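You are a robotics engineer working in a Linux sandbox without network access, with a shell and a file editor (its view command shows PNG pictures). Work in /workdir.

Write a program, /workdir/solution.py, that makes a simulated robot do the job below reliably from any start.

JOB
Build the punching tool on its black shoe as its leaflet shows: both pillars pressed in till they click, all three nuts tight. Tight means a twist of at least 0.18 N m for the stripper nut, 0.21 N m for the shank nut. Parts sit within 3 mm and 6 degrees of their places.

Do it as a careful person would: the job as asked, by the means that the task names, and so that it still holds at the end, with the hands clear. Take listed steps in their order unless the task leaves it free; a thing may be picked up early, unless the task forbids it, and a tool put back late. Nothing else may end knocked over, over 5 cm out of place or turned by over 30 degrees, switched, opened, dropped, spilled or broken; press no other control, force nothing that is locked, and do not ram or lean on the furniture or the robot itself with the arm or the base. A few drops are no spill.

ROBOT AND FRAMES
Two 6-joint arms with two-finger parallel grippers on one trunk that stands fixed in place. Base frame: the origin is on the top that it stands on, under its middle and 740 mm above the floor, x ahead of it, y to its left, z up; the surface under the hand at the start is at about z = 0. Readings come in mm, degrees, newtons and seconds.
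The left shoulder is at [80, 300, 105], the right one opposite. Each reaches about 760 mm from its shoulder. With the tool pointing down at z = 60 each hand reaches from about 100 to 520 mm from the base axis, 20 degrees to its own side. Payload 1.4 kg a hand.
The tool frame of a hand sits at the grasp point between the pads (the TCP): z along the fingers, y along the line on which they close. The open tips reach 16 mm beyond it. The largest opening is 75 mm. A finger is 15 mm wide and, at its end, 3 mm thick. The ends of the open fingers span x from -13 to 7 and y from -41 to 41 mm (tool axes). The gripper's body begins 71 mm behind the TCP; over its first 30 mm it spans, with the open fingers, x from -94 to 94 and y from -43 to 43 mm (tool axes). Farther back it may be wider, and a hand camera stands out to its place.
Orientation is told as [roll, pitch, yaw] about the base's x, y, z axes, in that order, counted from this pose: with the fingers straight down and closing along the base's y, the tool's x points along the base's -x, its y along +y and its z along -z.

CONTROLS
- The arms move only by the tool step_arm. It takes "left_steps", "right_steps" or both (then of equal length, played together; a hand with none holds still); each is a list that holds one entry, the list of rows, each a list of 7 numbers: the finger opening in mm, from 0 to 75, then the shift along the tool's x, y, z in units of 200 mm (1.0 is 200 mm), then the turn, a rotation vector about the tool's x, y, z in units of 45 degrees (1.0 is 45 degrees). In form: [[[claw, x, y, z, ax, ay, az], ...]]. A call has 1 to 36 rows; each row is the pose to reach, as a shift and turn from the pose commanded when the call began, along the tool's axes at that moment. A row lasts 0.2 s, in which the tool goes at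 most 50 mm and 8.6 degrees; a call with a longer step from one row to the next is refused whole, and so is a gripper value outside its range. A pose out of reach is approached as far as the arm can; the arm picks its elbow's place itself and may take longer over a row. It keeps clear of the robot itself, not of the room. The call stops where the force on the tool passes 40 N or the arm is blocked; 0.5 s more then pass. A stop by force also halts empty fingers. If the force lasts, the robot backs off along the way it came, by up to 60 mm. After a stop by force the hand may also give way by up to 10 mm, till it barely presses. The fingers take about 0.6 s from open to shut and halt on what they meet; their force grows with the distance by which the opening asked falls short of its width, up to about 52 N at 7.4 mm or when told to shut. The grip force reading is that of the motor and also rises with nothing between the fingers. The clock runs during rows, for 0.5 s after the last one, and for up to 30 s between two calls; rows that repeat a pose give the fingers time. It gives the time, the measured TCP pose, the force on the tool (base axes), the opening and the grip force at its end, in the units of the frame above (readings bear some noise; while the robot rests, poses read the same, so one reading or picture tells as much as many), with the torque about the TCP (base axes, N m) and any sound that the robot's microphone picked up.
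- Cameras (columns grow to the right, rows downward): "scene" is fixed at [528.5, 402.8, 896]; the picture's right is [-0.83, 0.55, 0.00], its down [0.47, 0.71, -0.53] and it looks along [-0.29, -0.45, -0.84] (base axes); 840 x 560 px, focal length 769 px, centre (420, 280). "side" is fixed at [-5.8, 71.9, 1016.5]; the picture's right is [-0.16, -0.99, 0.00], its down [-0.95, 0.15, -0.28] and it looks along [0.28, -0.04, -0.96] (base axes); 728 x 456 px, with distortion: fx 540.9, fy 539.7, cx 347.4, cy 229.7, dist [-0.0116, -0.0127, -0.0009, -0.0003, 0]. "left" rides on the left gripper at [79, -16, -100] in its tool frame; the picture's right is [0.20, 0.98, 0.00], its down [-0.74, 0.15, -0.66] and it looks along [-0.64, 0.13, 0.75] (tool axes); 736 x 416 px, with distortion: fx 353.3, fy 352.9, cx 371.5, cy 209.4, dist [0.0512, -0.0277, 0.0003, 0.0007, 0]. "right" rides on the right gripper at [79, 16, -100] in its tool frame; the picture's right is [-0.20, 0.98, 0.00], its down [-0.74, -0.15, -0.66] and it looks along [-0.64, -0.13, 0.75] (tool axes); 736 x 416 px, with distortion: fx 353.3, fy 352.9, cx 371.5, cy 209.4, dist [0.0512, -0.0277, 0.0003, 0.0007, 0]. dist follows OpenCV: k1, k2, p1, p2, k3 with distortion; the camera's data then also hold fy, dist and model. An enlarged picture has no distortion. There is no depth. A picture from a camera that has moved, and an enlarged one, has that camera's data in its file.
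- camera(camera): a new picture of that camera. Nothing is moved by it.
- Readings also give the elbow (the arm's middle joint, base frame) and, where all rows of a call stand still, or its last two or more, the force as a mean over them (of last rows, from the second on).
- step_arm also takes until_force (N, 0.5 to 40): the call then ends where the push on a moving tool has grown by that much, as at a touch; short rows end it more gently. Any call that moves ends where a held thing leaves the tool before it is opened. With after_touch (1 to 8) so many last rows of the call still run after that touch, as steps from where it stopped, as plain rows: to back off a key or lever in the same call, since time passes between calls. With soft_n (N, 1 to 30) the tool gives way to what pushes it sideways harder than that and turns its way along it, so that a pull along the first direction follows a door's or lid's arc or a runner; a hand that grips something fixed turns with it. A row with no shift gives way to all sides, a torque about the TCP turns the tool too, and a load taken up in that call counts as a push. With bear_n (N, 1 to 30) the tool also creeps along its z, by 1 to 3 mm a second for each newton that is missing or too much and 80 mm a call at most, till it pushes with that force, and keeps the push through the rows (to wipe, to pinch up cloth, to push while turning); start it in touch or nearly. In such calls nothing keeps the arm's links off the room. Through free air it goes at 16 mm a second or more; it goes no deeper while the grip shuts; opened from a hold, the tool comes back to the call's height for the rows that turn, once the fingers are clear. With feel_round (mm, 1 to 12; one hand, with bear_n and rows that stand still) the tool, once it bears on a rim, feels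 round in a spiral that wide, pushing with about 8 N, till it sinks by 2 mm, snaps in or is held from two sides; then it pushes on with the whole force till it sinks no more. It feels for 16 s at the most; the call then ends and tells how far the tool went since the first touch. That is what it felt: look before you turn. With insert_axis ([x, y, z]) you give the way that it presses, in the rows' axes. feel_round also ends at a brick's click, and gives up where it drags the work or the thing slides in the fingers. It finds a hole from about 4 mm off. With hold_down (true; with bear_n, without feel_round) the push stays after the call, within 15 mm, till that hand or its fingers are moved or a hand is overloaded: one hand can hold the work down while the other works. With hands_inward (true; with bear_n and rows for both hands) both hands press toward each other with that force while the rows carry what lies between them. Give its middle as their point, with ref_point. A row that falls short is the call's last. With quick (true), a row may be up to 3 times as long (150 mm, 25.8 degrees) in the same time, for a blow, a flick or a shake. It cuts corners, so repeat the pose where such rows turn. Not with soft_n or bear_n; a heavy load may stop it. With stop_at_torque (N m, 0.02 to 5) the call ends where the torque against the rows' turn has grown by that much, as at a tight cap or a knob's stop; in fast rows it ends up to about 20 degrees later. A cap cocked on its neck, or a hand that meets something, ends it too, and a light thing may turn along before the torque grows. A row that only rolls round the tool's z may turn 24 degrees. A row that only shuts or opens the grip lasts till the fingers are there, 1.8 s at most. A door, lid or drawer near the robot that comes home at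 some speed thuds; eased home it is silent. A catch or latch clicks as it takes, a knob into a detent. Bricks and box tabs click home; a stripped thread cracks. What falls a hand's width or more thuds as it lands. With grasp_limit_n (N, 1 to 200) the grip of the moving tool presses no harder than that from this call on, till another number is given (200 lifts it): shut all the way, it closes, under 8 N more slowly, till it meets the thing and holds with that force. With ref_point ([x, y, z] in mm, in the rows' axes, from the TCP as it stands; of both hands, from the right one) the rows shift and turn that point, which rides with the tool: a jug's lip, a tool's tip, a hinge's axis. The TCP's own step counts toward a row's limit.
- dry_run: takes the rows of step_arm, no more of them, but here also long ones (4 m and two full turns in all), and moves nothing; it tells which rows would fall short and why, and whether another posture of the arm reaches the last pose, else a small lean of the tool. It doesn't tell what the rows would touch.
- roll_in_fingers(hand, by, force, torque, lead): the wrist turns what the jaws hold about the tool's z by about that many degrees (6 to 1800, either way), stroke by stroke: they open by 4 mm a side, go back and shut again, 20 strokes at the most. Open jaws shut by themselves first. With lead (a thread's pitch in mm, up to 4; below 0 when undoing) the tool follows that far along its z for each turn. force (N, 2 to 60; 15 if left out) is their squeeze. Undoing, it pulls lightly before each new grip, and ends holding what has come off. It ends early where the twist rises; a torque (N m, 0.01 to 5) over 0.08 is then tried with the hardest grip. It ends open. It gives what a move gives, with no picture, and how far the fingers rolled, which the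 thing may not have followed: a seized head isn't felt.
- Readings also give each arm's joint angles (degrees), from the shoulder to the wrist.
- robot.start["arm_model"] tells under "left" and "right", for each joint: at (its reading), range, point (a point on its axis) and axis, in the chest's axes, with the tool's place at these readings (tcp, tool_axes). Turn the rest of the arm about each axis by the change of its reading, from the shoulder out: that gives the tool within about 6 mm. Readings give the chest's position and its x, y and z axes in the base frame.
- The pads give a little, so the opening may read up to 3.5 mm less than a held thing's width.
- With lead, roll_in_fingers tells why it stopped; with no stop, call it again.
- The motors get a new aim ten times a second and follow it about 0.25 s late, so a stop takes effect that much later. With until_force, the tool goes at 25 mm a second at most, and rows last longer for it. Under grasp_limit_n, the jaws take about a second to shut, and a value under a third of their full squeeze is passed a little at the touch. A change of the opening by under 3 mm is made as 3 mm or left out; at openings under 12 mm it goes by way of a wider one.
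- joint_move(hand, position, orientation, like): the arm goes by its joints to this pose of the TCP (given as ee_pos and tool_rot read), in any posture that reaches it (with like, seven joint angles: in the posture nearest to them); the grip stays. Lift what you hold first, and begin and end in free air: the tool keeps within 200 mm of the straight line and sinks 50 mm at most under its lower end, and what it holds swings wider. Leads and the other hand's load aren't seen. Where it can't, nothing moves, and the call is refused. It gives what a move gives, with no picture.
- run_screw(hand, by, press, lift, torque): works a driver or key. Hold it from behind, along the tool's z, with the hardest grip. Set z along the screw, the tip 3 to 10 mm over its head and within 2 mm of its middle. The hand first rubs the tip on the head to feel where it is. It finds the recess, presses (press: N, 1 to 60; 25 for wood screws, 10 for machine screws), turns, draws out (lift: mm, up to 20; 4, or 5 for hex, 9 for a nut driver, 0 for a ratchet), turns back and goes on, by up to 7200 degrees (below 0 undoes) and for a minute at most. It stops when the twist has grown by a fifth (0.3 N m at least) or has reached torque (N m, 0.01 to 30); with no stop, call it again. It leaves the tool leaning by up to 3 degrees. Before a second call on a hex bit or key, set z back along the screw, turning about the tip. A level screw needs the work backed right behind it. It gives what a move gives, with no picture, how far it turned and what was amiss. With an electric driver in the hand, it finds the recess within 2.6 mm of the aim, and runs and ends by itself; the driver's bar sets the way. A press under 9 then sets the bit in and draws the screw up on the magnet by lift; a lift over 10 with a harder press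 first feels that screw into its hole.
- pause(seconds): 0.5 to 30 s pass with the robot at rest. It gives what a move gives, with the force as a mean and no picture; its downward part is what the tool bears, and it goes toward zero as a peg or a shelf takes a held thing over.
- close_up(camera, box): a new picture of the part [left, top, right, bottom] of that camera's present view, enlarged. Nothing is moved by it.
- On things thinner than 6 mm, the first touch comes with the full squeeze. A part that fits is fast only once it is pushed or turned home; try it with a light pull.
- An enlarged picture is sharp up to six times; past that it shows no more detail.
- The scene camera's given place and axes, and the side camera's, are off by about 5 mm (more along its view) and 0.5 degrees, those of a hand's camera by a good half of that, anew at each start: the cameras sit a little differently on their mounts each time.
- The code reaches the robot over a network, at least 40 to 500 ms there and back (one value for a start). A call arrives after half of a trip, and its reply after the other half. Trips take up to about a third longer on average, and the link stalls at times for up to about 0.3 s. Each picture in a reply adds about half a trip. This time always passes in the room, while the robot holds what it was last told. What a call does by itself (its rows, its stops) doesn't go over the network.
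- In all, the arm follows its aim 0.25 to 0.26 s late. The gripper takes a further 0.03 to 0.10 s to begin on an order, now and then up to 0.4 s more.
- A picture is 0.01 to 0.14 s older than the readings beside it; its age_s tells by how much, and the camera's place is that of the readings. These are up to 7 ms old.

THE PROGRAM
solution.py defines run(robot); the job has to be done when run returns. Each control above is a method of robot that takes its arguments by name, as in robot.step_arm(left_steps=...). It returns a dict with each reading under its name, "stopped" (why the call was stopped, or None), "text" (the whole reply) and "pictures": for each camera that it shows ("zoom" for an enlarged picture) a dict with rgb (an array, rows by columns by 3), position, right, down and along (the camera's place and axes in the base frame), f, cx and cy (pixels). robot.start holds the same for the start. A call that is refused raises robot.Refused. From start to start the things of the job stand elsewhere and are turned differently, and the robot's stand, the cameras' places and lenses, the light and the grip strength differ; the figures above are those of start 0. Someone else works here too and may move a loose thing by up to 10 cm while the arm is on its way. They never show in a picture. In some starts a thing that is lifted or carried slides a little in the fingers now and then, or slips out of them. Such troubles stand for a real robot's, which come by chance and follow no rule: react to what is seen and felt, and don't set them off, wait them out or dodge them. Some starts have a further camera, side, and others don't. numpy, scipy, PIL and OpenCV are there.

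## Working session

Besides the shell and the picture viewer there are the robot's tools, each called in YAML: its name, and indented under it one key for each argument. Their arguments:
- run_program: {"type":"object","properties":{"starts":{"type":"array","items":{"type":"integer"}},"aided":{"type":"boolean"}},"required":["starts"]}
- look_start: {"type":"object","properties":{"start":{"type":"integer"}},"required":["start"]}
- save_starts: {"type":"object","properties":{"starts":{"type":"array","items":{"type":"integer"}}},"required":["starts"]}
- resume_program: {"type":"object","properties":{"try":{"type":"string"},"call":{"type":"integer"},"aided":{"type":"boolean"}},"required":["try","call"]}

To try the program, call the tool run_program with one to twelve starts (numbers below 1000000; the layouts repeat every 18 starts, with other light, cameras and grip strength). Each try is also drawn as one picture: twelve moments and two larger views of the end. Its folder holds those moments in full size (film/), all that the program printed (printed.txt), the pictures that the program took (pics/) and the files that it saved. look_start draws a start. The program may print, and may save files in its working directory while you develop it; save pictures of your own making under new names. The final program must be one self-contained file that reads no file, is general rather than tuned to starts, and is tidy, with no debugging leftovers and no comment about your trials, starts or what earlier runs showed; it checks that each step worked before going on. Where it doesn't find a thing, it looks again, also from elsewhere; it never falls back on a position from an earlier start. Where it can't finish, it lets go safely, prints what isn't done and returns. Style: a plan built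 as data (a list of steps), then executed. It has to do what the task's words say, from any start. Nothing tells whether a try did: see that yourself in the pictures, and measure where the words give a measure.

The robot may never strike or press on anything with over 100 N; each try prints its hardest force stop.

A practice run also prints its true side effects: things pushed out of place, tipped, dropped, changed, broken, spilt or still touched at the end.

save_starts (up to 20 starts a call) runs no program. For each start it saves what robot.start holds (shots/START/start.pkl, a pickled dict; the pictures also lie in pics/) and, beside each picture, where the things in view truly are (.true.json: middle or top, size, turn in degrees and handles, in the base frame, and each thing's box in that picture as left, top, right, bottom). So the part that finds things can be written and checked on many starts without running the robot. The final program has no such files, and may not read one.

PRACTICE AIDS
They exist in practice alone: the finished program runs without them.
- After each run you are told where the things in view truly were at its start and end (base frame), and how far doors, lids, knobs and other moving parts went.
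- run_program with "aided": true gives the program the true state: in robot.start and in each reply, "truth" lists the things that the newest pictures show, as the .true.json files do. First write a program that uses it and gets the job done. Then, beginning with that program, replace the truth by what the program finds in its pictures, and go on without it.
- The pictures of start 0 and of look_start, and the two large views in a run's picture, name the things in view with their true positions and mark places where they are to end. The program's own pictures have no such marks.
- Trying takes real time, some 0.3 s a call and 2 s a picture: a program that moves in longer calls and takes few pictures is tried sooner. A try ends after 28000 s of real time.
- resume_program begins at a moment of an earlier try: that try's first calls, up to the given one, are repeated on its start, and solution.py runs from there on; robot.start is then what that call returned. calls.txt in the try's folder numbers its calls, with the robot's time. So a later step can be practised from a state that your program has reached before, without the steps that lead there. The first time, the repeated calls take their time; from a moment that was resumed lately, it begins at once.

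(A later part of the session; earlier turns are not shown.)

```bash
cd /workdir; cat src/g_cell.py src/gs_survey.py
```

```text
# ---------------------------------------------------------------- the work place: moving and looking

SEEN = .42  # the share of a thing's edges that a picture has to bear out
PARKED = {'left': np.array([20, -45, 115, 70, 0, 0]) * DEG, 'right': np.array([-20, -45, 115, 70, 0, 0]) * DEG}


def about(point, step):
    """A step of six numbers along the base's axes, turning about a point."""
    return shift(*point) @ nudge(step) @ shift(*-point)


def on_table(stance, x, y, yaw):
    return shift(x, y) @ turn('z', yaw) @ stance


def levelled(thing):
    """The pose nearest to the thing's own in which it rests on the table."""
    if thing.propped:
        return thing.pose
    stance = min(thing.kind.stances, key=lambda stance: abs(stance[2, 2] - thing.pose[2, 2]))
    heading = thing.pose[:3, 0 if abs(stance[2, 2]) > .9 else 2]
    pose = on_table(stance, 0, 0, np.arctan2(heading[1], heading[0]))
    return shift(*(thing.middle - Thing(thing.kind, pose).middle)[:2]) @ pose


def other_ways(thing):
    """Poses that a part on its side may be mistaken in: end for end, or with one end propped up."""
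    pose = levelled(Thing(thing.kind, thing.pose))
    middle, across = Thing(thing.kind, pose).middle, np.cross(pose[:3, 2], UP)
    ends = [about(middle, [0, 0, 0, 0, 0, yaw]) @ pose for yaw in (0, np.pi)]
    rise = .1 * thing.kind.size[2]
    return ends, [about(middle, [0, 0, rise, *(across * slope)]) @ end for end in ends for slope in (-.2, .2)]


class Cell:
    """The robot and what is known of the things round it."""

    def __init__(self, robot):
        self.robot, self.rng = robot, np.random.default_rng(0)
        self.arms = [Arm(robot, name) for name in SHOULDERS]
        self.cameras = [FixedCamera(robot, name) for name in ('side', 'scene') if name in robot.start['pictures']]
        self.anchor = None  # the shoe's place, as a mean over many views
        self.things = [Thing(POLE, np.eye(4))] + [Thing(FOOT, shift(*at[:2])) for at in SHOULDERS.values()]
        self.shoe_in_doubt = False
        self.last_seen = None  # where the part that has gone missing was
        self.fences = {SIDE_FENCE: shift(y=-490), BACKDROP: shift(x=400), UNSEEN: np.eye(4)}  # the arms keep out

    def all_of(self, kind):
        return [thing for thing in self.things if thing.kind is kind]

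    def fitted(self):
        return [thing for thing in self.things if thing.seat is not None]

    def all_but(self, thing):
        return [other for other in self.things if other is not thing] + [Thing(*fence) for fence in self.fences.items()]

    @property
    def shoe(self):
        return self.all_of(SHOE)[0]

    def other(self, arm):
        return self.arms[arm is self.arms[0]]

    def move_thing(self, thing, pose):
        """Sets a thing's pose; what is fitted on the shoe goes along with it."""
        thing.pose = pose
        for part in self.fitted() if thing.kind is SHOE else ():
            part.pose = pose @ part.seat

    # ------------------------------------------------------------ moving

    def room(self, arm, opening):
        """Gives a function that tells for joint angles how far the arm is from everything."""
        things = self.all_but(arm.held)
        load = arm.held and (arm.held.kind, arm.hold)
        other = self.other(arm)
        far, far_radii = body_balls(other, other.joints, 75)
        far, far_radii = far[far_radii > 12], far_radii[far_radii > 12]

        def room(q):
            centres, radii = body_balls(arm, q, opening, load)
            gap = np.minimum(gaps(centres, radii, things), centres[..., 2] - radii).min(-1)
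            big = radii > 8
            apart = norm(centres[..., big, None, :] - far, axis=-1) - radii[big, None] - far_radii
            return np.minimum(gap, apart.min((-1, -2)) - 15)
        return room

    def travel(self, arm, goal, opening=None):
        """Takes the arm through free air to these joint angles."""
        opening = arm.opening if opening is None else opening
        room = self.room(arm, arm.width if arm.held else max(opening, arm.width))
        reply = arm.follow(find_way(arm.joints, goal, room, self.rng), 30. if arm.held else 42., opening)
        if reply['stopped'] or abs(arm.joints - goal).max() > 4 * DEG:
            arm.reset_aim()
            raise Trouble(f"the {arm.name} arm was stopped on its way ({reply['stopped']})")

    def park(self, arm):
        if abs(arm.joints - PARKED[arm.name]).max() > 5 * DEG:
            self.travel(arm, PARKED[arm.name])

    # ------------------------------------------------------------ looking

    def snap(self, camera, points=None, margin=0.):
        """A close-up of the points, or the whole view, from an arm's camera or from a fixed one."""
        box = [0, 0, *camera.lens.size.tolist()]
        if points is not None:
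            box = camera.lens.box_round(carry(inv(camera.eye), points), margin)
        view = View(self.robot.close_up(camera=camera.name, box=box)['pictures']['zoom'])
        camera.locate(view)
        view.screens = [screen for arm in self.arms for screen in arm.screens(view.pose)]
        return view

    def screens(self, view, thing):
        """The other things that may hide a part of this one."""
        eye, back = view.pose[:3, 3], inv(view.pose)
        way = unit(thing.middle - eye)
        return [(other.kind.shape, back @ other.pose, .5) for other in self.things if other is not thing
                and norm(np.cross(other.middle - eye, way)) < (norm(other.kind.size) + norm(thing.kind.size)) / 2]

    def match(self, views, thing, spread, search, pose=None):
        """Fits a thing (the shoe with all that is on it) to the views: its pose, covariance and support."""
        pose = thing.pose if pose is None else pose
        middle, sightings = Thing(thing.kind, pose).middle, []
        group = [(thing, pose)] + [(part, pose @ part.seat) for part in self.fitted() if thing.kind is SHOE]
        for view, (part, at) in itertools.product(views, group):
            sightings.append(Sighting(view, part.kind.shape, self.screens(view, part),
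                                      lambda x, at=at, back=inv(view.pose): back @ about(middle, x) @ at))
        reaches = NARROW if max(search, spread[2]) < 7 else WIDE if search else (16., 12., 9., *WIDE)
        x, covariance = fit(sightings, np.zeros(6), spread, search, reaches)
        support = sum(s.support * s.count for s in sightings) / max(sum(s.count for s in sightings), 30)
        return about(middle, x) @ pose, covariance, support

    def look_at(self, arm, thing, doubt):
        """Measures anew where a thing rests, which is known within doubt mm. Tells whether it is there."""
        view = self.snap(arm, thing.corners, doubt + 4)
        level, raised = ([levelled(thing)], []) if thing.upright else other_ways(thing)
        if thing.propped:
            level, raised = level * (not thing.upright), [thing.pose]
        yaw, fits = doubt / 100 + .02, []
        for propped, poses, spread in ((False, level, [doubt, doubt, .6, .012, .012, yaw]),
                                       (True, raised, [doubt, doubt, 4, .08, .08, yaw])):
            for pose in poses:
                pose, _, support = self.match([view], thing, spread, doubt, pose)
                lifted = pose[2, 3] - levelled(Thing(thing.kind, pose))[2, 3] > 4 or thing.upright
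                fits.append((support - .1 * propped, propped and (lifted or abs(pose[2, 2]) > .17), pose))
        support, propped, pose = max(fits, key=lambda fit: fit[0])
        if support > SEEN:
            thing.propped = propped
            self.move_thing(thing, pose)
        return support > SEEN

    def find_shoe(self, view):
        """Measures the shoe as this hand sees it now; the arm's errors make that differ a little from its anchor."""
        self.move_thing(self.shoe, self.anchor)
        pose, covariance, support = self.match([view], self.shoe, [2, 2, 1, .005, .005, .01], 6)
        if support < SEEN:
            self.shoe_in_doubt = True
            raise Trouble('the shoe is not where it was')
        self.move_thing(self.shoe, pose)
        if np.trace(covariance[:3, :3]) < .2:
            self.anchor = self.anchor @ nudge(step_of(inv(self.anchor) @ pose) * [.3, .3, 0, 0, 0, .3])

    def lookouts(self, arm, suits):
        """Joint angles, well clear of everything, at which the pose of the hand's camera suits."""
        q = self.rng.uniform(JOINT_LOW + 7 * DEG, JOINT_HIGH - 7 * DEG, (60000, 6)) * [.4, 1, 1, 1, .7, 1]
        q[:, 0] += -25 * DEG if arm.name == 'left' else 25 * DEG
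        tools = forward(arm.base, q)
        keep = (tools[:, 2, 3] > 100) & (tools[:, 2, 2] < -.2) & (joint_room(q) > 6 * DEG)
        q = q[keep][suits(tools[keep] @ arm.mount)][:500]
        return q[self.room(arm, arm.width)(q) > 22] if len(q) else q

    def viewpoints(self, arm, thing, near, far):
        """Joint angles at which the hand's camera has a thing in plain view, from near to far mm away."""
        def suits(cameras):
            sight = thing.middle - cameras[:, :3, 3]
            ahead = np.einsum('nij,ni->nj', cameras[:, :3, :3], unit(sight))
            return ((near < norm(sight, axis=1)) & (norm(sight, axis=1) < far) & (unit(sight)[:, 2] < -.6)
                    & (ahead[:, 2] > .85) & (abs(ahead[:, 1] + .27) < .12))
        return self.lookouts(arm, suits)

    # ------------------------------------------------------------ calibrating

    def calibrate_mount(self, arm):
        """Finds where the hand's camera truly sits, from the outlines of the fingers."""
        view = self.snap(arm)
        view.screens = []
        fingers = copy.copy(hand_shape(arm.width))
        fingers.hulls = []
        sighting = Sighting(view, fingers, (), lambda x: inv(arm.given_mount @ nudge(x)))
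        x, _ = fit([sighting], np.zeros(6), [3, 3, 3, .005, .005, .005], search=9)
        arm.mount = arm.given_mount @ nudge(x)
        return sighting.support

    def calibrate(self, arm, records, count=7):
        """Looks at the shoe from several sides and works out the errors of the arm's readings."""
        choices = self.viewpoints(arm, self.shoe, 190, 310)
        choices = choices[np.argsort(forward(arm.base, choices)[:, 2, 2])[:max(2 * count, len(choices) * 2 // 3)]]
        taken = [choices[np.argmin(norm(choices - arm.joints, axis=1))]]
        while len(taken) < count:
            taken.append(choices[np.argmax(norm((choices[:, None] - taken) * [2, 1, 1, 1.5, 1.5, .7], axis=2).min(1))])
        known = len(records)
        while taken:
            self.travel(arm, taken.pop(int(np.argmin(abs(np.array(taken) - arm.joints).max(1)))))
            doubt = 40. if len(records) - known < 2 else 18.
            view = self.snap(arm, self.shoe.corners, doubt)
            pose, covariance, support = self.match([view], self.shoe, [doubt] * 3 + [.06] * 3, doubt)
            if support > .5:
                frame = inv(view.pose) @ shift(*Thing(SHOE, pose).middle)
                records.append((arm, arm.motors + arm.slack, inv(view.pose) @ pose, frame, covariance))
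                self.solve_errors(records)
        if len(records) - known < count - 2:
            raise Trouble(f'the {arm.name} hand does not see the shoe')

    def solve_errors(self, records):
        """The errors of both arms and the shoe's place that explain the recorded sightings best."""
        def misses(x):
            shoe = on_table(SHOE.standing, *x[30:])
            out = [(x[:30] - np.tile(ERROR_USUAL, 2)) / np.tile(ERROR_SPREAD, 2), (x[30:] - start[30:]) / [15, 15, .1]]
            for arm, motors, seen, frame, covariance in records:
                errors = x[:15] if arm is self.arms[0] else x[15:30]
                camera = forward(arm.base_for(errors), motors + arm.error(motors, errors)) @ arm.mount
                miss = step_of(inv(frame) @ inv(camera) @ shoe @ inv(seen) @ frame)
                out.append(np.linalg.solve(np.linalg.cholesky(covariance + np.diag([.3, .3, .3, 8e-6, 8e-6, 8e-6])), miss))
            return np.concatenate(out)

        pose = self.shoe.pose
        start = np.r_[self.arms[0].errors, self.arms[1].errors, pose[:2, 3], np.arctan2(pose[1, 0], pose[0, 0])]
        x = least_squares(misses, start, loss='soft_l1', f_scale=2., x_scale='jac', max_nfev=12).x
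        self.arms[0].errors, self.arms[1].errors = x[:15], x[15:30]
        self.anchor = on_table(SHOE.standing, *x[30:])
        self.move_thing(self.shoe, self.anchor)
        for foot, arm in zip(self.all_of(FOOT), self.arms):
            foot.pose = shift(*arm.base[:2, 3])
        return misses(x)


# ---------------------------------------------------------------- finding the things

ZONE = (-50, 560, -530, 330)  # where parts may lie: from x, to x, from y, to y
STOCK = {PLATE: 1, RACK: 1, PUNCH: 1, BAR: 1, NUT: 2, SPRING: 2, SHANK: 1, PILLAR: 2, DIE: 1}  # plainest first


def zone_grid(pitch):
    x, y = np.mgrid[ZONE[0]:ZONE[1]:pitch, ZONE[2]:ZONE[3]:pitch].reshape(2, -1)
    return np.c_[x, y, 0 * x]


def plain_view(cell, arm, q, spots):
    """Which spots the hand's camera sees from near enough and from well above, at these joint angles."""
    camera = forward(arm.base, q) @ arm.mount
    screens = [(thing.kind.shape, inv(camera) @ thing.pose, 10.) for thing in cell.things if thing.kind.size[2] > 90]
    sight = camera[:3, 3] - spots
    near = (norm(sight, axis=1) < 500) & (unit(sight)[:, 2] > .6)
    screens.append((hand_shape(round(arm.width)), inv(arm.mount), 6.))
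    near[near] = arm.lens.shows(carry(inv(camera), spots[near]), screens, border=45)
    return near


def scan(cell, middle=(0, 0), reach=np.inf):
    """Views from a tour on which the hands' cameras get to see the table round a middle."""
    spots, views = zone_grid(28.) + 10 * UP, []
    spots = spots[(norm(spots[:, :2] - middle, axis=1) < reach) & (gaps(spots, 0., cell.things) > 0)]
    for arm in cell.arms:
        own = spots[(spots[:, 1] > -30) == (arm.name == 'left')]

        def suits(cameras):
            eyes, sights = cameras[:, :3, 3], cameras[:, :3, :3] @ unit(np.array([0, -.25, 1]))
            aims = eyes - sights * eyes[:, 2:] / sights[:, 2:].clip(None, -.1)
            return (eyes[:, 2] > 220) & (eyes[:, 2] < 420) & (sights[:, 2] < -.75) & (KDTree(own).query(aims)[0] < 60)

        if len(own) > 2:
            cell.park(cell.other(arm))
            stops = cell.lookouts(arm, suits)
            seen = np.array([plain_view(cell, arm, q, own) for q in stops]).reshape(len(stops), len(own))
            while seen.sum(1).max(initial=0) > 2:
                best = np.argmax(seen.sum(1) / (3 + abs(stops - arm.joints).max(1)))
                with contextlib.suppress(NoWay):
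                    cell.travel(arm, stops[best])
                    views.append(cell.snap(arm))
                    seen &= ~seen[best]
                seen[best] = False
    return views


def open_table(view, things):
    """A chart, in cells of 5 pixels, of where the view shows the table free of the robot and these things."""
    rows, columns = np.mgrid[2:view.size[1]:5, 2:view.size[0]:5]
    rays = np.c_[(np.c_[columns.ravel(), rows.ravel()] - view.centre) / view.f, np.ones(rows.size)]
    points = rays * ((2 - view.pose[2, 3]) / np.minimum(rays @ view.pose[2, :3], -.2))[:, None]
    screens = [(thing.kind.shape, inv(view.pose) @ thing.pose, 2.) for thing in things]
    return np.pad(view.shows(points, screens, 0).reshape(rows.shape), 1)


def guesses(view, kind, stance, known):
    """(score, pose) for places, clear of the known things, at which the view may show a thing of this kind."""
    back, grain = inv(view.pose), max(2., norm(kind.size) / 60)
    places, middle = zone_grid(1.25 * grain), Thing(kind, stance).middle
    ahead = carry(back, places + middle)
    keep = view.shows(ahead, border=0, whole=True) & (ahead[:, 2] < grain * view.f)
    if not keep.any():
        return []
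    zoom = view.f / np.median(ahead[keep, 2])
    scale, coloured = max(1, round(grain * zoom)), view.has_colour(kind.colour, zoom)
    share = cv2.blur(coloured, (1 + int(kind.size.min() * zoom),) * 2)
    keep &= share[cells_of(view.project(ahead), 1, share)] > .25
    if not keep.any():
        return []
    free = open_table(view, known)
    places = places[keep & free[cells_of(view.project(ahead), 5, free)]]
    sweep = (-.3, .3) if kind is LEAFLET else (0, 2 * np.pi if stance is kind.lying else 1e-3 if kind.round else np.pi)
    tiles, found = places // (60 * grain), []
    for tile, yaw in itertools.product(np.unique(tiles, axis=0), np.arange(*sweep, 4 * grain / kind.size.max())):
        group = places[(tiles == tile).all(1)]
        centre = group.mean(0)
        _, points, normals = view.outline(kind.shape, back @ on_table(stance, *centre[:2], yaw), whole=True)
        thin = 1 + len(points) // 70
        pixels = view.project(points[::thin] + ((group - centre) @ back[:3, :3].T)[:, None])
        shown = free[cells_of(pixels, 5, free)]
        inner = coloured[cells_of(.6 * pixels + .4 * pixels.mean(1, keepdims=True), 1, coloured)]
        edges = view.edge_score(pixels, normals[::thin], scale)
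        score = (edges * shown).sum(1) * (inner * shown).sum(1) / (.25 + .75 * shown).sum(1) ** 2
        found.append((score.max(), on_table(stance, *group[score.argmax(), :2], yaw)))
    return found


def best_guess(views, kind, known, refused=()):
    """The thing of this kind that the views most likely show, apart from the known and the refused ones."""
    found = [guess for view in views for stance in kind.stances for guess in guesses(view, kind, stance, known)]
    for score, pose in sorted(found, key=lambda guess: -guess[0]):
        thing = Thing(kind, pose)
        core = carry(pose, (kind.shape.corners + 2 * kind.middle) / 3)
        if score > .15 and gaps(core, 0., known).min() > 0 and not any(
                other.kind is kind and norm(other.middle - thing.middle) < 12 for other in refused):
            return thing


def inspect(cell, thing, tries=2):
    """Takes a close look at a thing, if need be again from another side. Tells whether it is truly there."""
    for arm in sorted(cell.arms, key=lambda arm: norm(thing.middle - arm.base[:3, 3])):
        cell.park(cell.other(arm))
        stops = cell.viewpoints(arm, thing, 150, 330)
        eyes = (forward(arm.base, stops) @ arm.mount)[:, :3, 3]
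        points = carry(thing.pose, (thing.kind.shape.corners + thing.kind.middle) / 2)
        cost = abs(stops - arm.joints).max(1, initial=0) + norm(eyes - thing.middle, axis=1) / 80
        for other in cell.things:
            if other is not thing and norm(other.middle - thing.middle) < 200:
                own = carry(inv(other.pose), points)
                cost += [4 * other.kind.shape.hides(eye, own).mean() for eye in carry(inv(other.pose), eyes)]
        while tries and np.isfinite(cost).any():
            best = np.argmin(cost)
            with contextlib.suppress(NoWay):
                cell.travel(arm, stops[best])
                if cell.look_at(arm, thing, 16):
                    return True
                tries -= 1
            cost[norm(eyes - eyes[best], axis=1) < 90] = np.inf
        if not tries:
            break
    return False


def missing(cell):
    return [kind for kind, count in STOCK.items() for _ in range(count - len(cell.all_of(kind)))]


def pick_out(cell, views):
    """Guesses where the missing things are in the views, and keeps those that a close look bears out."""
    refused = []
    for _ in range(3):
        new = []
        for kind in missing(cell):
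            racks = cell.all_of(RACK) if kind is PUNCH and not any(other.kind is PUNCH for other in refused) else []
            thing = Thing(PUNCH, racks[0].pose @ PUNCH.standing) if racks else best_guess(views, kind, cell.things, refused)
            if thing:
                new.append(thing)
                cell.things.append(thing)
        for thing in sorted(new, key=lambda thing: thing.middle[1]):
            if not inspect(cell, thing):
                cell.things.remove(thing)
                refused.append(thing)


def find_parts(cell):
    """Looks for whatever is missing: near where it was last seen, then all over the table."""
    for attempt in range(3):
        if missing(cell):
            cell.fences[UNSEEN] = np.eye(4)
            near = cell.last_seen is not None and not attempt
            views = scan(cell, cell.last_seen[:2], 150) if near else scan(cell)
            if cell.last_seen is None:
                place_fixtures(cell, views)
            pick_out(cell, views)
    cell.fences.pop(UNSEEN, None)
    if missing(cell):
        raise Trouble(f'the {missing(cell)[0].name} is not found')
    cell.fences[SIDE_FENCE] = shift(y=min(cell.fences[SIDE_FENCE][1, 3], *(t.middle[1] - 150 for t in cell.things)))


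def place_fixtures(cell, views):
    """Measures the leaflet and the camera pole as the hands see them."""
    for thing in cell.all_of(LEAFLET) + cell.all_of(POLE):
        thing.pose = cell.match(views, thing, [12, 12, 7, 1e-3, 1e-3, .02], 0)[0]
        thing.pose = levelled(thing)
        if thing.kind is LEAFLET:
            cell.fences[BACKDROP] = thing.pose


def find_landmark(cell, kind, known):
    """Looks for a large thing with the fixed cameras, and else with the hands'."""
    for look in (lambda: [cell.snap(camera) for camera in cell.cameras], lambda: scan(cell)):
        thing = best_guess(look(), kind, known)
        if thing:
            return thing
    raise Trouble(f'the {kind.name} is not found')


def get_bearings(cell):
    """Finds the leaflet and the shoe, and learns on the shoe by how much the arms' readings are off."""
    cell.things = [thing for thing in cell.things if thing.kind in (POLE, FOOT)]
    for arm in cell.arms:
        cell.calibrate_mount(arm)
        cell.park(arm)
    for kind in (LEAFLET, SHOE):
        cell.things.append(find_landmark(cell, kind, cell.things))
    cell.fences[BACKDROP] = shift(x=-10) @ cell.all_of(LEAFLET)[0].pose
    records = []
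    for arm in cell.arms:
        cell.calibrate(arm, records)
        cell.park(arm)
```

```bash
cd /workdir; cat src/h_grasp.py src/i_route.py src/j_skills.py
```

```text
# ---------------------------------------------------------------- choosing grasps

APPROACH, HOVER = 50., 15.


class Grasp:
    """A way to hold a kind of part: at one of its grips, leaning by tilt about the line of closing."""

    def __init__(self, kind, height, width, depth, tilt):
        self.kind, self.width, self.tilt = kind, width, tilt
        self.hand = shift(z=height) @ turn('y', tilt) @ TOOL_DOWN @ shift(z=depth - 16)


@functools.cache
def grasps_for(kind):
    """All grasps in which the hand touches the part with its pads alone."""
    tilts = np.arange(-135, 136, 5 if kind is SHANK else 7.5) * DEG
    grasps = [Grasp(kind, *grip, tilt) for grip in kind.grips for tilt in tilts]

    def fits(grasp):
        balls = hand_balls('left', grasp.width + 2)
        return (kind.shape.distance(carry(grasp.hand, balls[:, :3])) > balls[:, 3]).all()
    return list(filter(fits, grasps))


def backed_off(tool, rise):
    """Where the hand waits before it goes in to a grasp: above it, and back along its fingers."""
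    return shift(z=.4 * rise) @ tool @ shift(z=-.6 * rise)


class Options:
    """How well an arm can hold a part at a pose, for each grasp and each spin round the part's axis.

    rise is how far the hand has to move off from there: straight up if it carries the part.
    """

    def __init__(self, arm, grasps, pose, things, rise, carried):
        kind = grasps[0].kind
        spins = np.arange(0, 360, 15 if kind.round and pose[2, 2] > .9 else 180) * DEG
        if pose[2, 2] < .9:
            spins = (spins + np.array([[0], [-15], [15]]) * DEG).ravel()
        self.tools = pose @ turn('z', spins) @ np.array([grasp.hand for grasp in grasps])[:, None]
        above = shift(z=rise) @ self.tools if carried else backed_off(self.tools, rise)
        q = joints_for(arm.base, np.array([self.tools, above]))
        spare = joint_room(q).min(0)
        self.cost = np.where((spare > 2.5 * DEG) & (self.tools[..., 2, 2] < -.1), 0., np.inf)
        self.opening = np.zeros(self.cost.shape)
        widths = np.array([grasp.width for grasp in grasps])[:, None] + self.opening
        for width in np.unique(widths):
            live = np.isfinite(self.cost) & (widths == width)
            if live.any():
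                self.cost[live], self.opening[live] = self.crowding(arm, q[:, live], width, things, carried)
        self.cost += (np.exp(-spare.clip(0) / (6 * DEG)) * 3 + 2 * (1 + self.tools[..., 2, 2])
                      + 12 * self.tools[..., 2, 1] ** 2 + 6 * (1 + (self.tools @ arm.mount)[..., 2, 2]) ** 2)
        self.best = self.cost.min(1)

    @staticmethod
    def crowding(arm, q, width, things, carried):
        """The cost of the nearness of other things, and the opening that suits it."""
        costs, openings = [], width + np.array([9.] if carried else [20., 13., 8.])
        for opening in openings:
            centres, radii = body_balls(arm, q, opening)
            gap, floor = gaps(centres, radii, things), centres[..., 2] - radii
            fingers = gap[..., radii < 6].min((0, 2))
            body = np.minimum(gap, floor)[..., radii > 6].min((0, 2))
            cost = 4 * np.exp(-fingers.clip(0) / 2.5) + 4 * np.exp(-body.clip(0) / 7) + 8 / (opening - width)
            costs.append(np.where((fingers > .3) & (body > 2) & (floor.min((0, 2)) > .2), cost, np.inf))
        return np.min(costs, 0), openings[np.argmin(costs, 0)]


# ---------------------------------------------------------------- planning a part's way

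RELAY_COST, EASY = 3., 8.


class Station:
    """A pose on a part's way, with what it costs each arm to hold the part there in each grasp."""

    def __init__(self, cell, thing, pose, rise=APPROACH, carried=False, seat=None):
        self.pose, self.seat = pose, seat
        grasps, others = grasps_for(thing.kind), cell.all_but(thing)
        self.costs = np.array([Options(arm, grasps, pose, others, rise, carried).best for arm in cell.arms])


class Leg:
    """The best way to carry a part from one station to another in one grasp."""

    def __init__(self, cell, thing, start, end):
        total = start.costs + end.costs
        arm, grasp = np.unravel_index(np.argmin(total), total.shape)
        self.thing, self.end, self.cost = thing, end, total[arm, grasp]
        self.arm, self.grasp = cell.arms[arm], grasps_for(thing.kind)[grasp]


def free_rests(cell, thing):
    """Poses for a part on the table, in each of three zones and for each heading where it has most room."""
    kind, balls, rests = thing.kind, load_balls(thing.kind), []
    stances = [(yaw, kind.lying) for yaw in range(0, 360, 45) if kind.lying is not None and not thing.upright]
    stances += [(yaw, kind.standing) for yaw in ([0] if kind.round else range(0, 180, 45)) if kind.size[2] < 50]
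    for (yaw, stance), zone in itertools.product(stances, (-300, -110, 80)):
        x, y = np.mgrid[150:441:20, zone - 90:zone + 91:20].reshape(2, -1)
        poses = on_table(stance, x, y, yaw * DEG)
        gap = gaps(carry(poses, balls[:, :3]), balls[:, 3], cell.all_but(thing), 60.).min(1)
        best = np.argmax(gap - .08 * np.hypot(x - 300, y - zone))
        if gap[best] > 20:
            rests.append(poses[best])
    return rests


def first_leg(cell, things, seats, lead_in):
    """How to begin the cheapest way of one of the parts to one of the seats, with up to two rests."""
    starts = [Station(cell, thing, levelled(thing)) for thing in things]
    ends = [Station(cell, things[0], cell.shoe.pose @ seat, lead_in + HOVER, True, seat) for seat in seats]
    ways = [[Leg(cell, thing, start, end)] for thing, start in zip(things, starts) for end in ends]

    def cost(way):
        return sum(leg.cost + RELAY_COST for leg in way) - RELAY_COST

    for thing, start in zip(things, starts):
        if min(map(cost, ways)) > EASY and np.isfinite(start.costs).any():
            rests = [Station(cell, thing, pose) for pose in free_rests(cell, thing)]
            firsts = [Leg(cell, thing, start, rest) for rest in rests]
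            lasts = [min((Leg(cell, thing, rest, end) for end in ends), key=lambda leg: leg.cost) for rest in rests]
            for (first, one), (other, last) in itertools.product(zip(firsts, rests), zip(rests, lasts)):
                ways.append([first, last] if one is other else [first, Leg(cell, thing, one, other), last])
    best = min(ways, key=cost)
    if not np.isfinite(cost(best)):
        raise Trouble(f'there is no way to bring the {things[0].kind.name} to its seat')
    return best[0]


# ---------------------------------------------------------------- taking parts and setting them down

def best_tool(cell, arm, grasp, thing, pose, rise, carried, inertia=.5):
    """The tool pose and opening for a grasp of a thing at this pose; inertia favours the arm's present posture."""
    options = Options(arm, [grasp], pose, cell.all_but(thing), rise, carried)
    detour = np.nan_to_num(abs(joints_for(arm.base, options.tools[0]) - arm.joints).max(1))
    best = np.argmin(options.cost[0] + inertia * detour)
    if not np.isfinite(options.cost[0, best]):
        raise Trouble(f'the {arm.name} hand has no room to hold the {thing.kind.name}')
    return options.tools[0, best], options.opening[0, best]


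def check_hold(cell, arm, view):
    """Measures how the part lies in the fingers: as it was gripped, or else where it has slid to."""
    thing, hold = arm.held, arm.gripped
    middle = hold[:3, :3] @ thing.kind.middle + hold[:3, 3]
    sighting = Sighting(view, thing.kind.shape, (), lambda x: inv(arm.mount) @ about(middle, x) @ hold)
    x, _ = fit([sighting], np.zeros(6), [2, 1, .7, .008, .008, .015], 4)
    support = sighting.support
    slid, _ = fit([sighting], np.zeros(6), [8, 1, 8, .008, .15, .015], 16, WIDE)
    if sighting.support > support + .15:
        x, support, arm.gripped = slid, sighting.support, about(middle, slid) @ hold
    if support < .4:
        raise Trouble(f'the {thing.kind.name} is not seen in the fingers')
    arm.hold = about(middle, x) @ hold
    thing.pose = arm.tool @ arm.hold


def take(cell, arm, thing, grasp):
    """Picks a part up. Tells False, with the hand empty, if it was not quite where it was expected."""
    cell.park(cell.other(arm))
    tool, opening = best_tool(cell, arm, grasp, thing, levelled(thing), APPROACH, False)
    cell.travel(arm, joints_for(arm.base, backed_off(tool, APPROACH)), opening)
    expected = thing.middle
    if not cell.look_at(arm, thing, 12) or norm(thing.middle - expected) > 6:
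        return False
    tool, opening = best_tool(cell, arm, grasp, thing, levelled(thing), APPROACH, False, inertia=20)
    tool = thing.pose @ inv(levelled(thing)) @ tool
    way = joints_for(arm.base, np.array([backed_off(tool, rise) for rise in (42, 30, 20, 10, 0)]))
    if arm.follow(way, 10, opening)['stopped']:
        raise Trouble(f'the hand met something on its way to the {thing.kind.name}')
    arm.grip(0, grasp_limit_n=200)
    if abs(arm.width + 1 - grasp.width) > 3.5:
        raise Trouble(f'the fingers missed the {thing.kind.name}')
    thing.pose = tool @ inv(grasp.hand)
    arm.held, thing.propped = thing, False
    arm.hold = arm.gripped = inv(arm.tool) @ thing.pose
    arm.slide(shift(z=APPROACH - 8) @ arm.tool)
    check_hold(cell, arm, cell.snap(arm, thing.corners, 8))
    return True


def lined_up(arm, tool, target):
    """The tool pose near this one that brings the held part onto the target's axis."""
    part = tool @ arm.hold
    if arm.held.kind.round:
        target = pose_of((swing(part[:3, 2], target[:3, 2]) @ part)[:3, :3], target[:3, 3])
    elif target[:3, 0] @ part[:3, 0] < 0:
        target = target @ turn('z', np.pi)
    return target @ inv(arm.hold)


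def sink(arm, force, way, **options):
    """Lets the hand go straight down by up to way mm, pressing with this force."""
    down = (arm.tool[:3, :3].T @ -UP).tolist()
    return arm.play(np.tile(arm.aim, (int(np.clip(5 + way / 2.4, 5, 36)), 1)),
                    bear_n=force, insert_axis=down, **options)


def let_go(arm, rise):
    arm.held = None
    arm.grip(min(arm.width + 10, 75))
    arm.reset_aim()
    arm.slide(backed_off(arm.tool, rise), 10)


def set_down(cell, arm, grasp, rest):
    """Lays or stands the held part on the table."""
    thing = arm.held
    tool = lined_up(arm, best_tool(cell, arm, grasp, thing, rest, 30, True)[0], rest)
    cell.travel(arm, joints_for(arm.base, shift(z=30) @ tool))
    check_hold(cell, arm, cell.snap(arm, thing.corners, 8))
    arm.slide(shift(z=5) @ lined_up(arm, tool, rest), 10)
    sink(arm, 3, 6)
    let_go(arm, APPROACH)
    thing.pose = rest


def insert(cell, arm, grasp, seat, lead_in):
    """Sets the held part on its seat, which it begins to enter lead_in mm higher."""
    thing, shoe = arm.held, cell.shoe
    tool = best_tool(cell, arm, grasp, thing, shoe.pose @ seat, lead_in + HOVER, True)[0]

    def over(rise):
        return lined_up(arm, tool, shoe.pose @ shift(z=rise) @ seat)

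    def height():
        return (inv(shoe.pose @ seat) @ thing.pose)[2, 3]

    cell.travel(arm, joints_for(arm.base, over(lead_in + HOVER)))
    for attempt in range(3):
        for rise in (HOVER - 6, 3):
            view = cell.snap(arm, np.vstack([shoe.corners, thing.corners]), 6)
            check_hold(cell, arm, view)
            cell.find_shoe(view)
            arm.slide(over(lead_in + rise), 5)
        for force in (4, 6, 8):
            sink(arm, force, height(), grasp_limit_n=200 if force < 5 else 14)
            if height() < thing.kind.drop + min(4, lead_in / 2):
                let_go(arm, APPROACH)
                thing.seat, thing.pose = seat, shoe.pose @ seat
                return
        arm.reset_aim()
        arm.slide(shift(z=lead_in + HOVER - height()) @ arm.tool, 8)
    raise Trouble(f'the {thing.kind.name} does not go onto its seat')


# ---------------------------------------------------------------- pressing and screwing

def press_home(cell, pillar):
    """Presses on a pillar's top with the shut fingers till it clicks."""
    pushes = [Grasp(PILLAR, PILLAR.size[2], 0, 0, tilt * DEG) for tilt in (0, -12, 12)]
    for push in pushes:
        push.hand = push.hand @ shift(x=4 * np.sign(push.tilt))
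    arm, push = min(itertools.product(cell.arms, pushes), key=lambda pair: 12 * abs(pair[1].tilt) + Options(
        pair[0], pair[1:], pillar.pose, cell.all_but(pillar), HOVER, True).best[0])
    cell.park(cell.other(arm))
    touch = inv(cell.shoe.pose) @ best_tool(cell, arm, push, pillar, pillar.pose, HOVER, True)[0]
    cell.travel(arm, joints_for(arm.base, shift(z=HOVER) @ cell.shoe.pose @ touch), 0)
    cell.find_shoe(cell.snap(arm, np.vstack([cell.shoe.corners, pillar.corners]), 6))
    arm.slide(shift(z=3) @ cell.shoe.pose @ touch, 6)
    arm.heard = ''
    for force in (8, 14, 20, 25, 30, 30):
        sink(arm, force, 6)
        if 'snap' in arm.heard:
            break
    arm.play(joints_for(arm.base, shift(z=np.linspace(4, force, 4)) @ forward(arm.base, arm.aim)))
    arm.reset_aim()
    arm.slide(shift(z=HOVER) @ cell.shoe.pose @ touch, 10)
    if 'snap' not in arm.heard:
        raise Trouble('the pillar does not click')


def widest_sweep(cell, nut, hand, opening):
    """The arm that can turn the nut farthest in one stroke, and the tool's spins, clockwise."""
    spins, best = np.arange(360, -360, -5) * DEG, (None, [])
    for arm in cell.arms:
        tools = nut.pose @ turn('z', spins) @ hand
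        q = joints_for(arm.base, np.array([shift(z=-8) @ tools, shift(z=4) @ tools]))
        free = joint_room(q).min(0) > 3 * DEG
        if free.any():
            centres, radii = body_balls(arm, q[1, free], opening)
            free[free] = gaps(centres, radii, cell.all_but(nut)).min(1) > 2
        for run in np.split(np.arange(len(spins)), np.flatnonzero(np.diff(free)) + 1):
            if free[run[0]] and len(run) > len(best[1]):
                best = arm, spins[run]
    if len(best[1]) < 12:
        raise Trouble(f'no hand can turn the {nut.kind.name}')
    return best


class Screwing:
    """A hand that turns a nut about the nut's own axis, stroke by stroke."""

    def __init__(self, cell, nut, seat, pitch):
        self.cell, self.nut, self.seat, self.pitch = cell, nut, seat, pitch
        self.hand, self.wide = shift(z=nut.kind.knurl + 16) @ TOOL_DOWN, nut.kind.size[0] + 17
        self.arm, self.spins = widest_sweep(cell, nut, self.hand, self.wide)

    def tools(self, spins, drop=0.):
        return (self.cell.shoe.pose @ self.nut.seat @ shift(z=-np.linspace(0, drop, len(spins)))
                @ turn('z', spins) @ self.hand)

    def go_in(self):
        cell, arm = self.cell, self.arm
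        cell.park(cell.other(arm))
        cell.travel(arm, joints_for(arm.base, shift(z=HOVER) @ self.tools(self.spins)[0]), self.wide)
        cell.find_shoe(cell.snap(arm, np.vstack([cell.shoe.corners, self.nut.corners]), 6))
        arm.slide(self.tools(self.spins)[0], 8)

    def shut(self, force):
        self.arm.grip(0, grasp_limit_n=force)
        if abs(self.arm.width + 1 - self.nut.kind.size[0]) > 3.5:
            raise Trouble(f'the fingers missed the {self.nut.kind.name}')

    def go_back(self):
        arm = self.arm
        arm.grip(self.wide)
        path = joints_for(arm.base, self.tools(self.spins))
        arm.play(arm.aims_for(path[np.argmin(abs(path - arm.joints).max(1))::-1], 20, 22 * DEG), quick=True)

    def run(self):
        """One quick stroke with a light grip. Tells whether the nut held against it."""
        arm, nut = self.arm, self.nut
        self.shut(25)
        drop = min(self.pitch * np.ptp(self.spins) / (2 * np.pi), nut.seat[2, 3] - self.seat[2, 3])
        aims = arm.aims_for(joints_for(arm.base, self.tools(self.spins, drop)), 40, 16 * DEG)
        held = 'torque' in (arm.play(aims, stop_at_torque=.15, quick=True)['stopped'] or '')
        nut.seat = shift(z=-drop * (not held)) @ nut.seat
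        self.go_back()
        return held

    def wring(self, torque):
        """Turns in small steps with the full grip. Tells whether the twist passed the torque by a margin."""
        arm, twists = self.arm, [0.]
        self.shut(200)
        for tool in self.tools(self.spins[0] - np.arange(1, 20) * 3 * DEG):
            aim = arm.aims_for([joints_for(arm.base, tool)], 40)[-1]
            twists.append(arm.play([aim, aim])[arm.name + '_ft_torque'][2])
            if min(twists[-2:]) > torque + .14:
                break
        self.go_back()
        return np.minimum(twists[1:], twists[:-1]).max() > torque + .09


def screw_down(cell, nut, seat, pitch, torque):
    """Runs a nut down its thread to this seat and tightens it by the torque."""
    hand = Screwing(cell, nut, seat, pitch)
    hand.go_in()
    turns = (nut.seat[2, 3] - seat[2, 3]) / pitch + 3
    tight = any(hand.run() and hand.wring(torque) for _ in range(int(turns * 2 * np.pi / np.ptp(hand.spins)) + 1))
    hand.arm.slide(shift(z=HOVER + 5) @ hand.arm.tool, 10)
    if not tight:
        raise Trouble(f'the {nut.kind.name} does not get tight')
    nut.seat, nut.pose = seat, cell.shoe.pose @ seat
```

```bash
cd /workdir; cat dev/harness.py dev/xp.py dev/load.py dev/ed.py dev/lg.sh dev/data.py dev/t2.py dev/t8.py; cat solution.py; cat mont.py
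```

```text
"""Practice only: logging proxy, overlays, checkpoints, truth."""
import sys,pickle,json,glob,time,os,io
sys.path.insert(0,'/workdir/dev');sys.path.insert(0,'/workdir')
from load import load
load(globals())
from mont import mont
from PIL import Image
np.set_printoptions(suppress=True,linewidth=200,precision=2)
LOG=None;G=globals()
def log(*a):
    global LOG
    if LOG is None: LOG=open('log.txt','a')
    print(*a,file=LOG,flush=True)
def say(*a): print(*a,flush=True);log('>>',*a)
class Proxy:
    def __init__(s,robot): s.r=robot;s.start=robot.start;s.Refused=robot.Refused;s.n=0;s.truth=[];s.t=robot.start.get('time_s',0);s.last=robot.start;s.real=0
    def __getattr__(s,name):
        f=getattr(s.r,name)
        def call(**kw):
            t=time.time();r=f(**kw);s.n+=1;s.real+=time.time()-t
            if 'truth' in r and r.get('pictures'): s.truth=r['truth']
            if 'time_s' in r:
                s.t=r['time_s'];s.last=r;h=kw.get('hand') or ('left' if 'left_steps' in kw else 'right')
                extra=[l for l in r['text'].split('\n') if not l.startswith(('time_s','left_','right_','chest')) and 'joints allow' not in l]
                log(s.n,name,h,'t',s.t,'rows',len(kw.get(h+'_steps',[[]])[0]),{k:v for k,v in kw.items() if 'steps' not in k and k not in('hand','position','orientation')} or '',r[h+'_ee_pos'],r[h+'_tool_rot'],'F',r[h+'_force'],'T',r[h+'_ft_torque'],'w',r[h+'_width'],r[h+'_grip_force'],r['stopped'] or '',' | '.join(extra))
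            else: log(s.n,name,kw)
            return r
        return call
KINDS={k.name:k for k in G.values() if isinstance(k,Kind)}
NAMES={'die shoe':SHOE,'die spring':SPRING,'round die':DIE,'stripper bar':BAR,'punch plate':PLATE,'round punch':PUNCH,'guide pillar':PILLAR,'stripper nut':NUT,'shank nut':SHANK}
def true_pose(t):
    k=NAMES[t['name']];c=t['centre'];yaw=t['yaw']*DEG
    if t['tilt']>45:
        p=on_table(k.lying,0,0,yaw+(np.pi if k is SHANK else 0));m=p[:3,:3]@k.middle+p[:3,3];return shift(c[0]-m[0],c[1]-m[1])@p
    return shift(c[0],c[1],t['foot_top_z'][0])@turn('z',yaw+(np.pi/2 if k is BAR else 0))
def truth_things(truth):
    out=[Thing(NAMES[t['name']],true_pose(t)) for t in truth if t['name'] in NAMES]
    p=[t for t in out if t.kind is PUNCH][0].pose[:3,3]
    return out+[Thing(RACK,on_table(RACK.standing,p[0],p[1],np.pi/2)),Thing(LEAFLET,shift(p[0]+115,p[1]-199)),Thing(LEAFLET,shift(p[0]+112,p[1]+395))]
def layout_truth(n):
    T={}
    for f in glob.glob(f'/workdir/shots/{n%18}/pics/*.true.json'):
        for t in json.load(open(f))['things']: T[(t['name'],tuple(t['centre']))]=t
    return list(T.values())
def start_number(): return int(os.getcwd().split('start')[-1].split('_')[0])
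def rgb_of(view,gamma=.7): return np.ascontiguousarray((255*((np.exp(view.image)-14).clip(0,255)/255)**gamma).astype('uint8'))
def draw(im,view,shape,pose,screens=(),col=(0,255,0)):
    p,a,n=view.outline(shape,pose,screens)
    for u in view.project(a): cv2.circle(im,(int(u[0]*16),int(u[1]*16)),14,col,-1,cv2.LINE_AA,4)
    return im
CUR={}
def watch():
    f0=G['fit']
    def fit(sightings,start,*a,**k):
        x,C=f0(sightings,start,*a,**k)
        if CUR.get('mute'): return x,C
        os.makedirs('fits',exist_ok=True);n=CUR['robot'].n
        for v in {s.view for s in sightings}:
            im=CUR['im'] if CUR.get('view') is v else rgb_of(v)
            for s in sightings:
                if s.view is v: draw(im,v,s.shape,s.place(x),s.screens)
            CUR['im'],CUR['view']=im,v
            Image.fromarray(im).save('fits/%04d.jpg'%n,quality=88)
        pickle.dump([(s.view.pose,s.place(x),s.support,next((k.name for k in KINDS.values() if k.shape is s.shape),None),s.view.screens[0][1] if s.view.screens else None) for s in sightings],open('fits/%04d.pkl'%n,'ab'))
        log('   fit',x[:3],np.degrees(x[3:6]),'sd',np.sqrt(np.diag(C))[:3],'sup',[(round(s.support,2),s.count) for s in sightings])
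        return x,C
    G['fit']=fit
class P(pickle.Pickler):
    def persistent_id(s,o):
        if isinstance(o,Proxy): return 'robot'
        if isinstance(o,Kind): return o.name
class U(pickle.Unpickler):
    def persistent_load(s,p): return CUR.get('robot') if p=='robot' else KINDS[p]
    def find_class(s,m,n): return G[n] if n in G and m in('harness','__main__','builtins','dbg') and isinstance(G[n],type) else super().find_class(m,n)
def save(cell,tag,extra=None):
    r=CUR['robot'];os.makedirs('ck',exist_ok=True)
    with open('ck/%04d_%s.pkl'%(r.n,tag),'wb') as f: P(f).dump((r.n,r.t,cell,extra))
    say('ck',r.n,tag,'t',r.t,'real',round(time.time()-CUR['t0']),'in calls',round(r.real))
def restore(path):
    n,t,cell,extra=U(open(glob.glob('/workdir/runs/'+path)[0],'rb')).load()
    if CUR.get('robot'): CUR['robot'].n=n
    for a in cell.arms: a.__dict__.setdefault('heard','')
    cell.__dict__.setdefault('anchor',levelled(cell.shoe) if hasattr(cell.shoe,'propped') else None)
    for t in cell.things: t.__dict__.setdefault('propped',False)
    return cell,extra
def begin(robot):
    CUR['robot']=Proxy(robot);CUR['t0']=time.time();watch();return CUR['robot']
def off(arm,goal): 
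    e=inv(goal)@arm.tool;return np.r_[arm.tool[:3,3]-goal[:3,3],np.degrees(step_of(e)[3:])]
from harness import *
def others(c,t): return [o for o in c.things if o is not t]
def plan(c,t,seat,rise,arms=None,only=None):
    gs=[g for g in grasps_for(t.kind) if only is None or only(g)];best=(np.inf,)
    for a in arms or c.arms:
        o1=Options(a,gs,levelled(t) if t.kind is not PUNCH else t.pose,others(c,t),50,False);o2=Options(a,gs,seat,others(c,t),rise,True)
        tot=o1.best+o2.best;i=tot.argmin();log('plan',a.name,np.isfinite(o1.best).sum(),np.isfinite(o2.best).sum(),tot[i],gs[i].tilt/DEG)
        if tot[i]<best[0]:best=(tot[i],a,gs[i])
    return best
def choose(c,a,g,t,pose,rise,carried,near=.5):
    o=Options(a,[g],pose,others(c,t),rise,carried);q=joints_for(a.base,o.tools[0])
    i=np.argmin(o.cost[0]+np.nan_to_num(near*abs(q-a.joints).max(1)));assert np.isfinite(o.cost[0,i]),'no option'
    return o.tools[0,i],o.opening[0,i]
def pick(c,a,t,g,look=True,**kw):
    c.park(c.other(a))
    tool,w=choose(c,a,g,t,t.pose,50,False)
    c.travel(a,joints_for(a.base,backed_off(tool,50)),w)
    if look:
        p=t.middle;assert c.look_at(a,t,10),'not seen';log('moved by',t.middle-p)
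    L=levelled(t) if t.kind is not PUNCH else t.pose
    tool,w=choose(c,a,g,t,L,50,False,20);tool=t.pose@inv(L)@tool
    a.follow([*a.line_to(backed_off(tool,40))[-1:],*[joints_for(a.base,backed_off(tool,d)) for d in(30,20,10,0)]],10,w)
    log('at grasp',off(a,tool));a.grip(0,**kw)
    a.held,a.hold=t,inv(a.tool)@t.pose;say('gripped',t.kind.name,a.name,a.width,'tilt',round(g.tilt/DEG),'hold',step_of(a.hold@turn('z',0))[:3])
    a.slide(shift(z=30)@a.tool)
def inhand(c,a,v):
    t=a.held;mid=(a.hold@np.r_[t.kind.middle,1])[:3];H=a.hold
    s=Sighting(v,t.kind.shape,lambda x:inv(a.mount)@about(mid,x)@H)
    x,C=G['fit']([s],np.zeros(6),[2,1.5,1.5,.015,.04,.015],5)
    a.hold=about(mid,x)@H;t.pose=a.tool@a.hold;return s.support
def above(c,a,g,seatrel,rise):
    t=a.held;tool,w=choose(c,a,g,t,c.shoe.pose@seatrel,rise,True)
    spin=inv(c.shoe.pose@seatrel)@tool@inv(g.hand)
    def goal(z):
        part=c.shoe.pose@shift(z=z)@seatrel@spin;now=tool@a.hold
        if t.kind.round: part=pose_of(swing(now[:3,2],part[:3,2])[:3,:3]@now[:3,:3],part[:3,3])
        elif part[:3,0]@now[:3,0]<0: part=part@turn('z',np.pi)
        return part@inv(a.hold)
    c.travel(a,joints_for(a.base,goal(rise)))
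    for k in range(2):
        v=c.snap(a,[c.shoe,t],6);inhand(c,a,v)
        pose,C,sup=c.match(v,c.shoe,[5,5,3,.012,.012,.02],6);c.move_thing(c.shoe,pose)
        log('off',off(a,goal(rise)))
        if k==0:a.slide(goal(rise-6));rise-=6
    return goal
def rel(c,t): 
    r=inv(c.shoe.pose)@t.pose;return np.r_[r[:3,3],np.degrees(r[:2,2])]
def release(c,a,seat,spare=10,up=35):
    t=a.held;a.held=None;a.grip(a.width+spare)
    if seat is not None:t.seat=seat;t.pose=c.shoe.pose@seat
    a.slide(backed_off(a.tool,up));a.reset_aim()
def truth(c,name):
    c.robot.camera(camera='scene');say([(t['centre'],t['foot_top_z'],t['tilt'],t['yaw']) for t in c.robot.truth if name in t['name']])
def bear(a,n,rows=6,**kw):
    axis=(a.tool[:3,:3].T@-UP).round(4).tolist()
    return a.play(np.tile(a.aim,(rows,1)),bear_n=n,insert_axis=axis,**kw)
def txt(r): return [l for l in r['text'].split('\n') if not l.startswith(('left_','right_','chest')) and 'joints allow' not in l]
import glob,os,sys
def source(): return ''.join(open(f).read() for f in sorted(glob.glob('/workdir/src/*.py')))
def load(g):
    for f in sorted(glob.glob('/workdir/src/*.py')): exec(compile(open(f).read(),f,'exec'),g)
def sub(p,*pairs):
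    p='/workdir/'+p;s=open(p).read()
    for a,b in zip(pairs[::2],pairs[1::2]):
        assert a in s,(p,a)
        s=s.replace(a,b)
    open(p,'w').write(s)
def between(p,a,b,new):
    p='/workdir/'+p;s=open(p).read();i=s.index(a);j=s.index(b,i) if b else len(s)
    open(p,'w').write(s[:i]+new+s[j:])
#!/bin/bash
# usage: lg.sh run from to
awk -v a=$2 -v b=$3 '/^[0-9]+ /{n=$1} n>=a&&n<=b' /workdir/runs/$1/log.txt | sed -E "s/, .insert_axis.: \[[^]]*\]//; s/ step_arm//; s/\{'camera': //; s/ T \[[^]]*\]//; s/ sd \[[^]]*\]//; s/the commanded pose is now the measured one//" | cut -c1-${4:-190}
from harness import *
def unkeep(d):
    v=View.__new__(View);v.__dict__.update(d);v.image=np.log(d['rgb'].astype(np.float32)+14);v.answers={};sc=[]
    for co,cn,h,p,m in d['screens']:
        s=Shape();s.corners,s.cones,s.hulls=co,cn,h;sc.append((s,p,m))
    v.screens=sc;return v
def data(run):
    D=pickle.load(open(glob.glob(f'/workdir/runs/{run}/data.pkl')[0],'rb'))
    return {k:[(n,unkeep(d)) for n,d in L] for k,L in D.items()}
def overlay(v,things):
    im=rgb_of(v)
    for t in things: draw(im,v,t.kind.shape,inv(v.pose)@t.pose)
    return im
from harness import *
class Fake:
    Refused=Exception
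    def __init__(s,n): s.start=pickle.load(open(f'/workdir/shots/{n}/start.pkl','rb'))
def fake_cell(n):
    c=Cell(Fake(n))
    def travel(arm,goal,opening=None):
        w=find_way(arm.joints,goal,c.room(arm,75),c.rng);arm.motors=goal-arm.error(goal);arm.slack=np.zeros(6);c.ways.append(len(w))
    c.travel=travel;c.ways=[];return c
if __name__=='__main__':
  for n in (0,1,5,10):
    c=fake_cell(n);T=truth_things(layout_truth(n));leaf=[t for t in T if t.kind is LEAFLET][0]
    for a in c.arms:c.park(a)
    c.things+=[leaf]+[t for t in T if t.kind is SHOE];c.fences.append(Thing(BACKDROP,leaf.pose))
    sp=table_spots(c);seen=np.zeros(len(sp),bool);t=time.time();o=[]
    for a in scan(c,sp):
        s=plain_view(c,a,a.joints,sp);o.append((a.name[0],int((s&~seen).sum())));seen|=s
    print(n,len(sp),o,c.ways,time.time()-t,sp[~seen][:,:2].tolist())
from t2 import *
for n in range(18):
    c=fake_cell(n);T=truth_things(layout_truth(n));o=[]
    for cams in(['scene'],['side']):
        views=[View(c.robot.start['pictures'][k]) for k in cams]
        for v in views:v.screens=[s for a in c.arms for s in a.screens(v.pose)]
        known=list(c.things)
        for kind in(LEAFLET,SHOE):
            t0=time.time();F=sorted([g for v in views for g in guesses(v,kind,kind.standing,known)],key=lambda g:-g[0])
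            if not F:o.append('none');continue
            t=Thing(kind,F[0][1]);tr=[x for x in T if x.kind is kind][0];known.append(t)
            far=[s for s,p in F if norm(p[:2,3]-t.pose[:2,3])>60]
            o.append('%s %.2f/%.2f d%s'%(kind.name,F[0][0],far[0] if far else 0,(t.middle-tr.middle)[:2].astype(int)))
    print(n,' | '.join(o))
import sys;sys.path.insert(0,'/workdir/dev')
from xp import *
def run(robot):
    robot=begin(robot);c=Cell(robot);CUR['mute']=True
    truth=truth_things(layout_truth(start_number()))
    D={'fixed':[],'scan':[],'tiles':[]}
    def keep(v): v.answers={};v.rgb=np.rint(np.exp(v.image)-14).astype('uint8');v=copy.copy(v);v.image=None;v.screens=[(s.corners,s.cones,s.hulls,p,m) for s,p,m in v.screens];return v.__dict__
    sup=[c.calibrate_mount(a) for a in c.arms]
    for a in c.arms:c.park(a)
    for cam in c.cameras:
        D['fixed'].append((cam.name,keep(c.snap(cam))))
        for x,y in itertools.product((110,380),(-370,-90,190)):
            D['tiles'].append((cam.name,keep(c.snap(cam,np.array([(x+i*135,y+j*140,15.) for i in(-1,1) for j in(-1,1)]),15))))
    shoe=[t for t in truth if t.kind is SHOE][0];leaf=[t for t in truth if t.kind is LEAFLET][0];S=shoe.pose.copy()
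    c.things+=[shoe,leaf];c.fences.append(Thing(BACKDROP,leaf.pose))
    shoe.pose=shift(7,-7)@shoe.pose
    rec=[]
    for a in c.arms: c.calibrate(a,rec,7);c.park(a)
    t0=robot.t;n=0
    for a in scan(c,table_spots(c)):
        D['scan'].append((a.name,keep(c.snap(a))));n+=1
    say(len(rec),'shoe err',(step_of(inv(S)@c.shoe.pose)*[1,1,1,57.3,57.3,57.3])[[0,1,5]],np.round(sup,2),'views',n,'t',t0,robot.t,'real',round(time.time()-CUR['t0']),time.strftime('%X'))
    pickle.dump(D,open('data.pkl','wb'));save(c,'scan',rec)
import sys
from PIL import Image, ImageDraw
import numpy as np
def mont(files,out,cols=2,w=None,gamma=1.0):
    ims=[Image.open(f).convert('RGB') if isinstance(f,str) else Image.fromarray(f) for f in files]
    if w: ims=[m.resize((w,int(m.height*w/m.width))) for m in ims]
    W=max(m.width for m in ims);H=max(m.height for m in ims)
    o=Image.new('RGB',(W*cols,H*((len(ims)+cols-1)//cols)))
    for i,m in enumerate(ims):
        if gamma!=1: m=Image.fromarray((255*(np.array(m)/255.)**gamma).astype('uint8'))
        if isinstance(files[i],str): ImageDraw.Draw(m).text((3,3),files[i].split('/')[-1],fill=(255,255,0))
        o.paste(m,((i%cols)*W,(i//cols)*H))
    o.save(out)
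if __name__=='__main__':
    mont(sys.argv[4:],'/workdir/pics/m.png',int(sys.argv[1]),int(sys.argv[2]) or None,float(sys.argv[3]))
```

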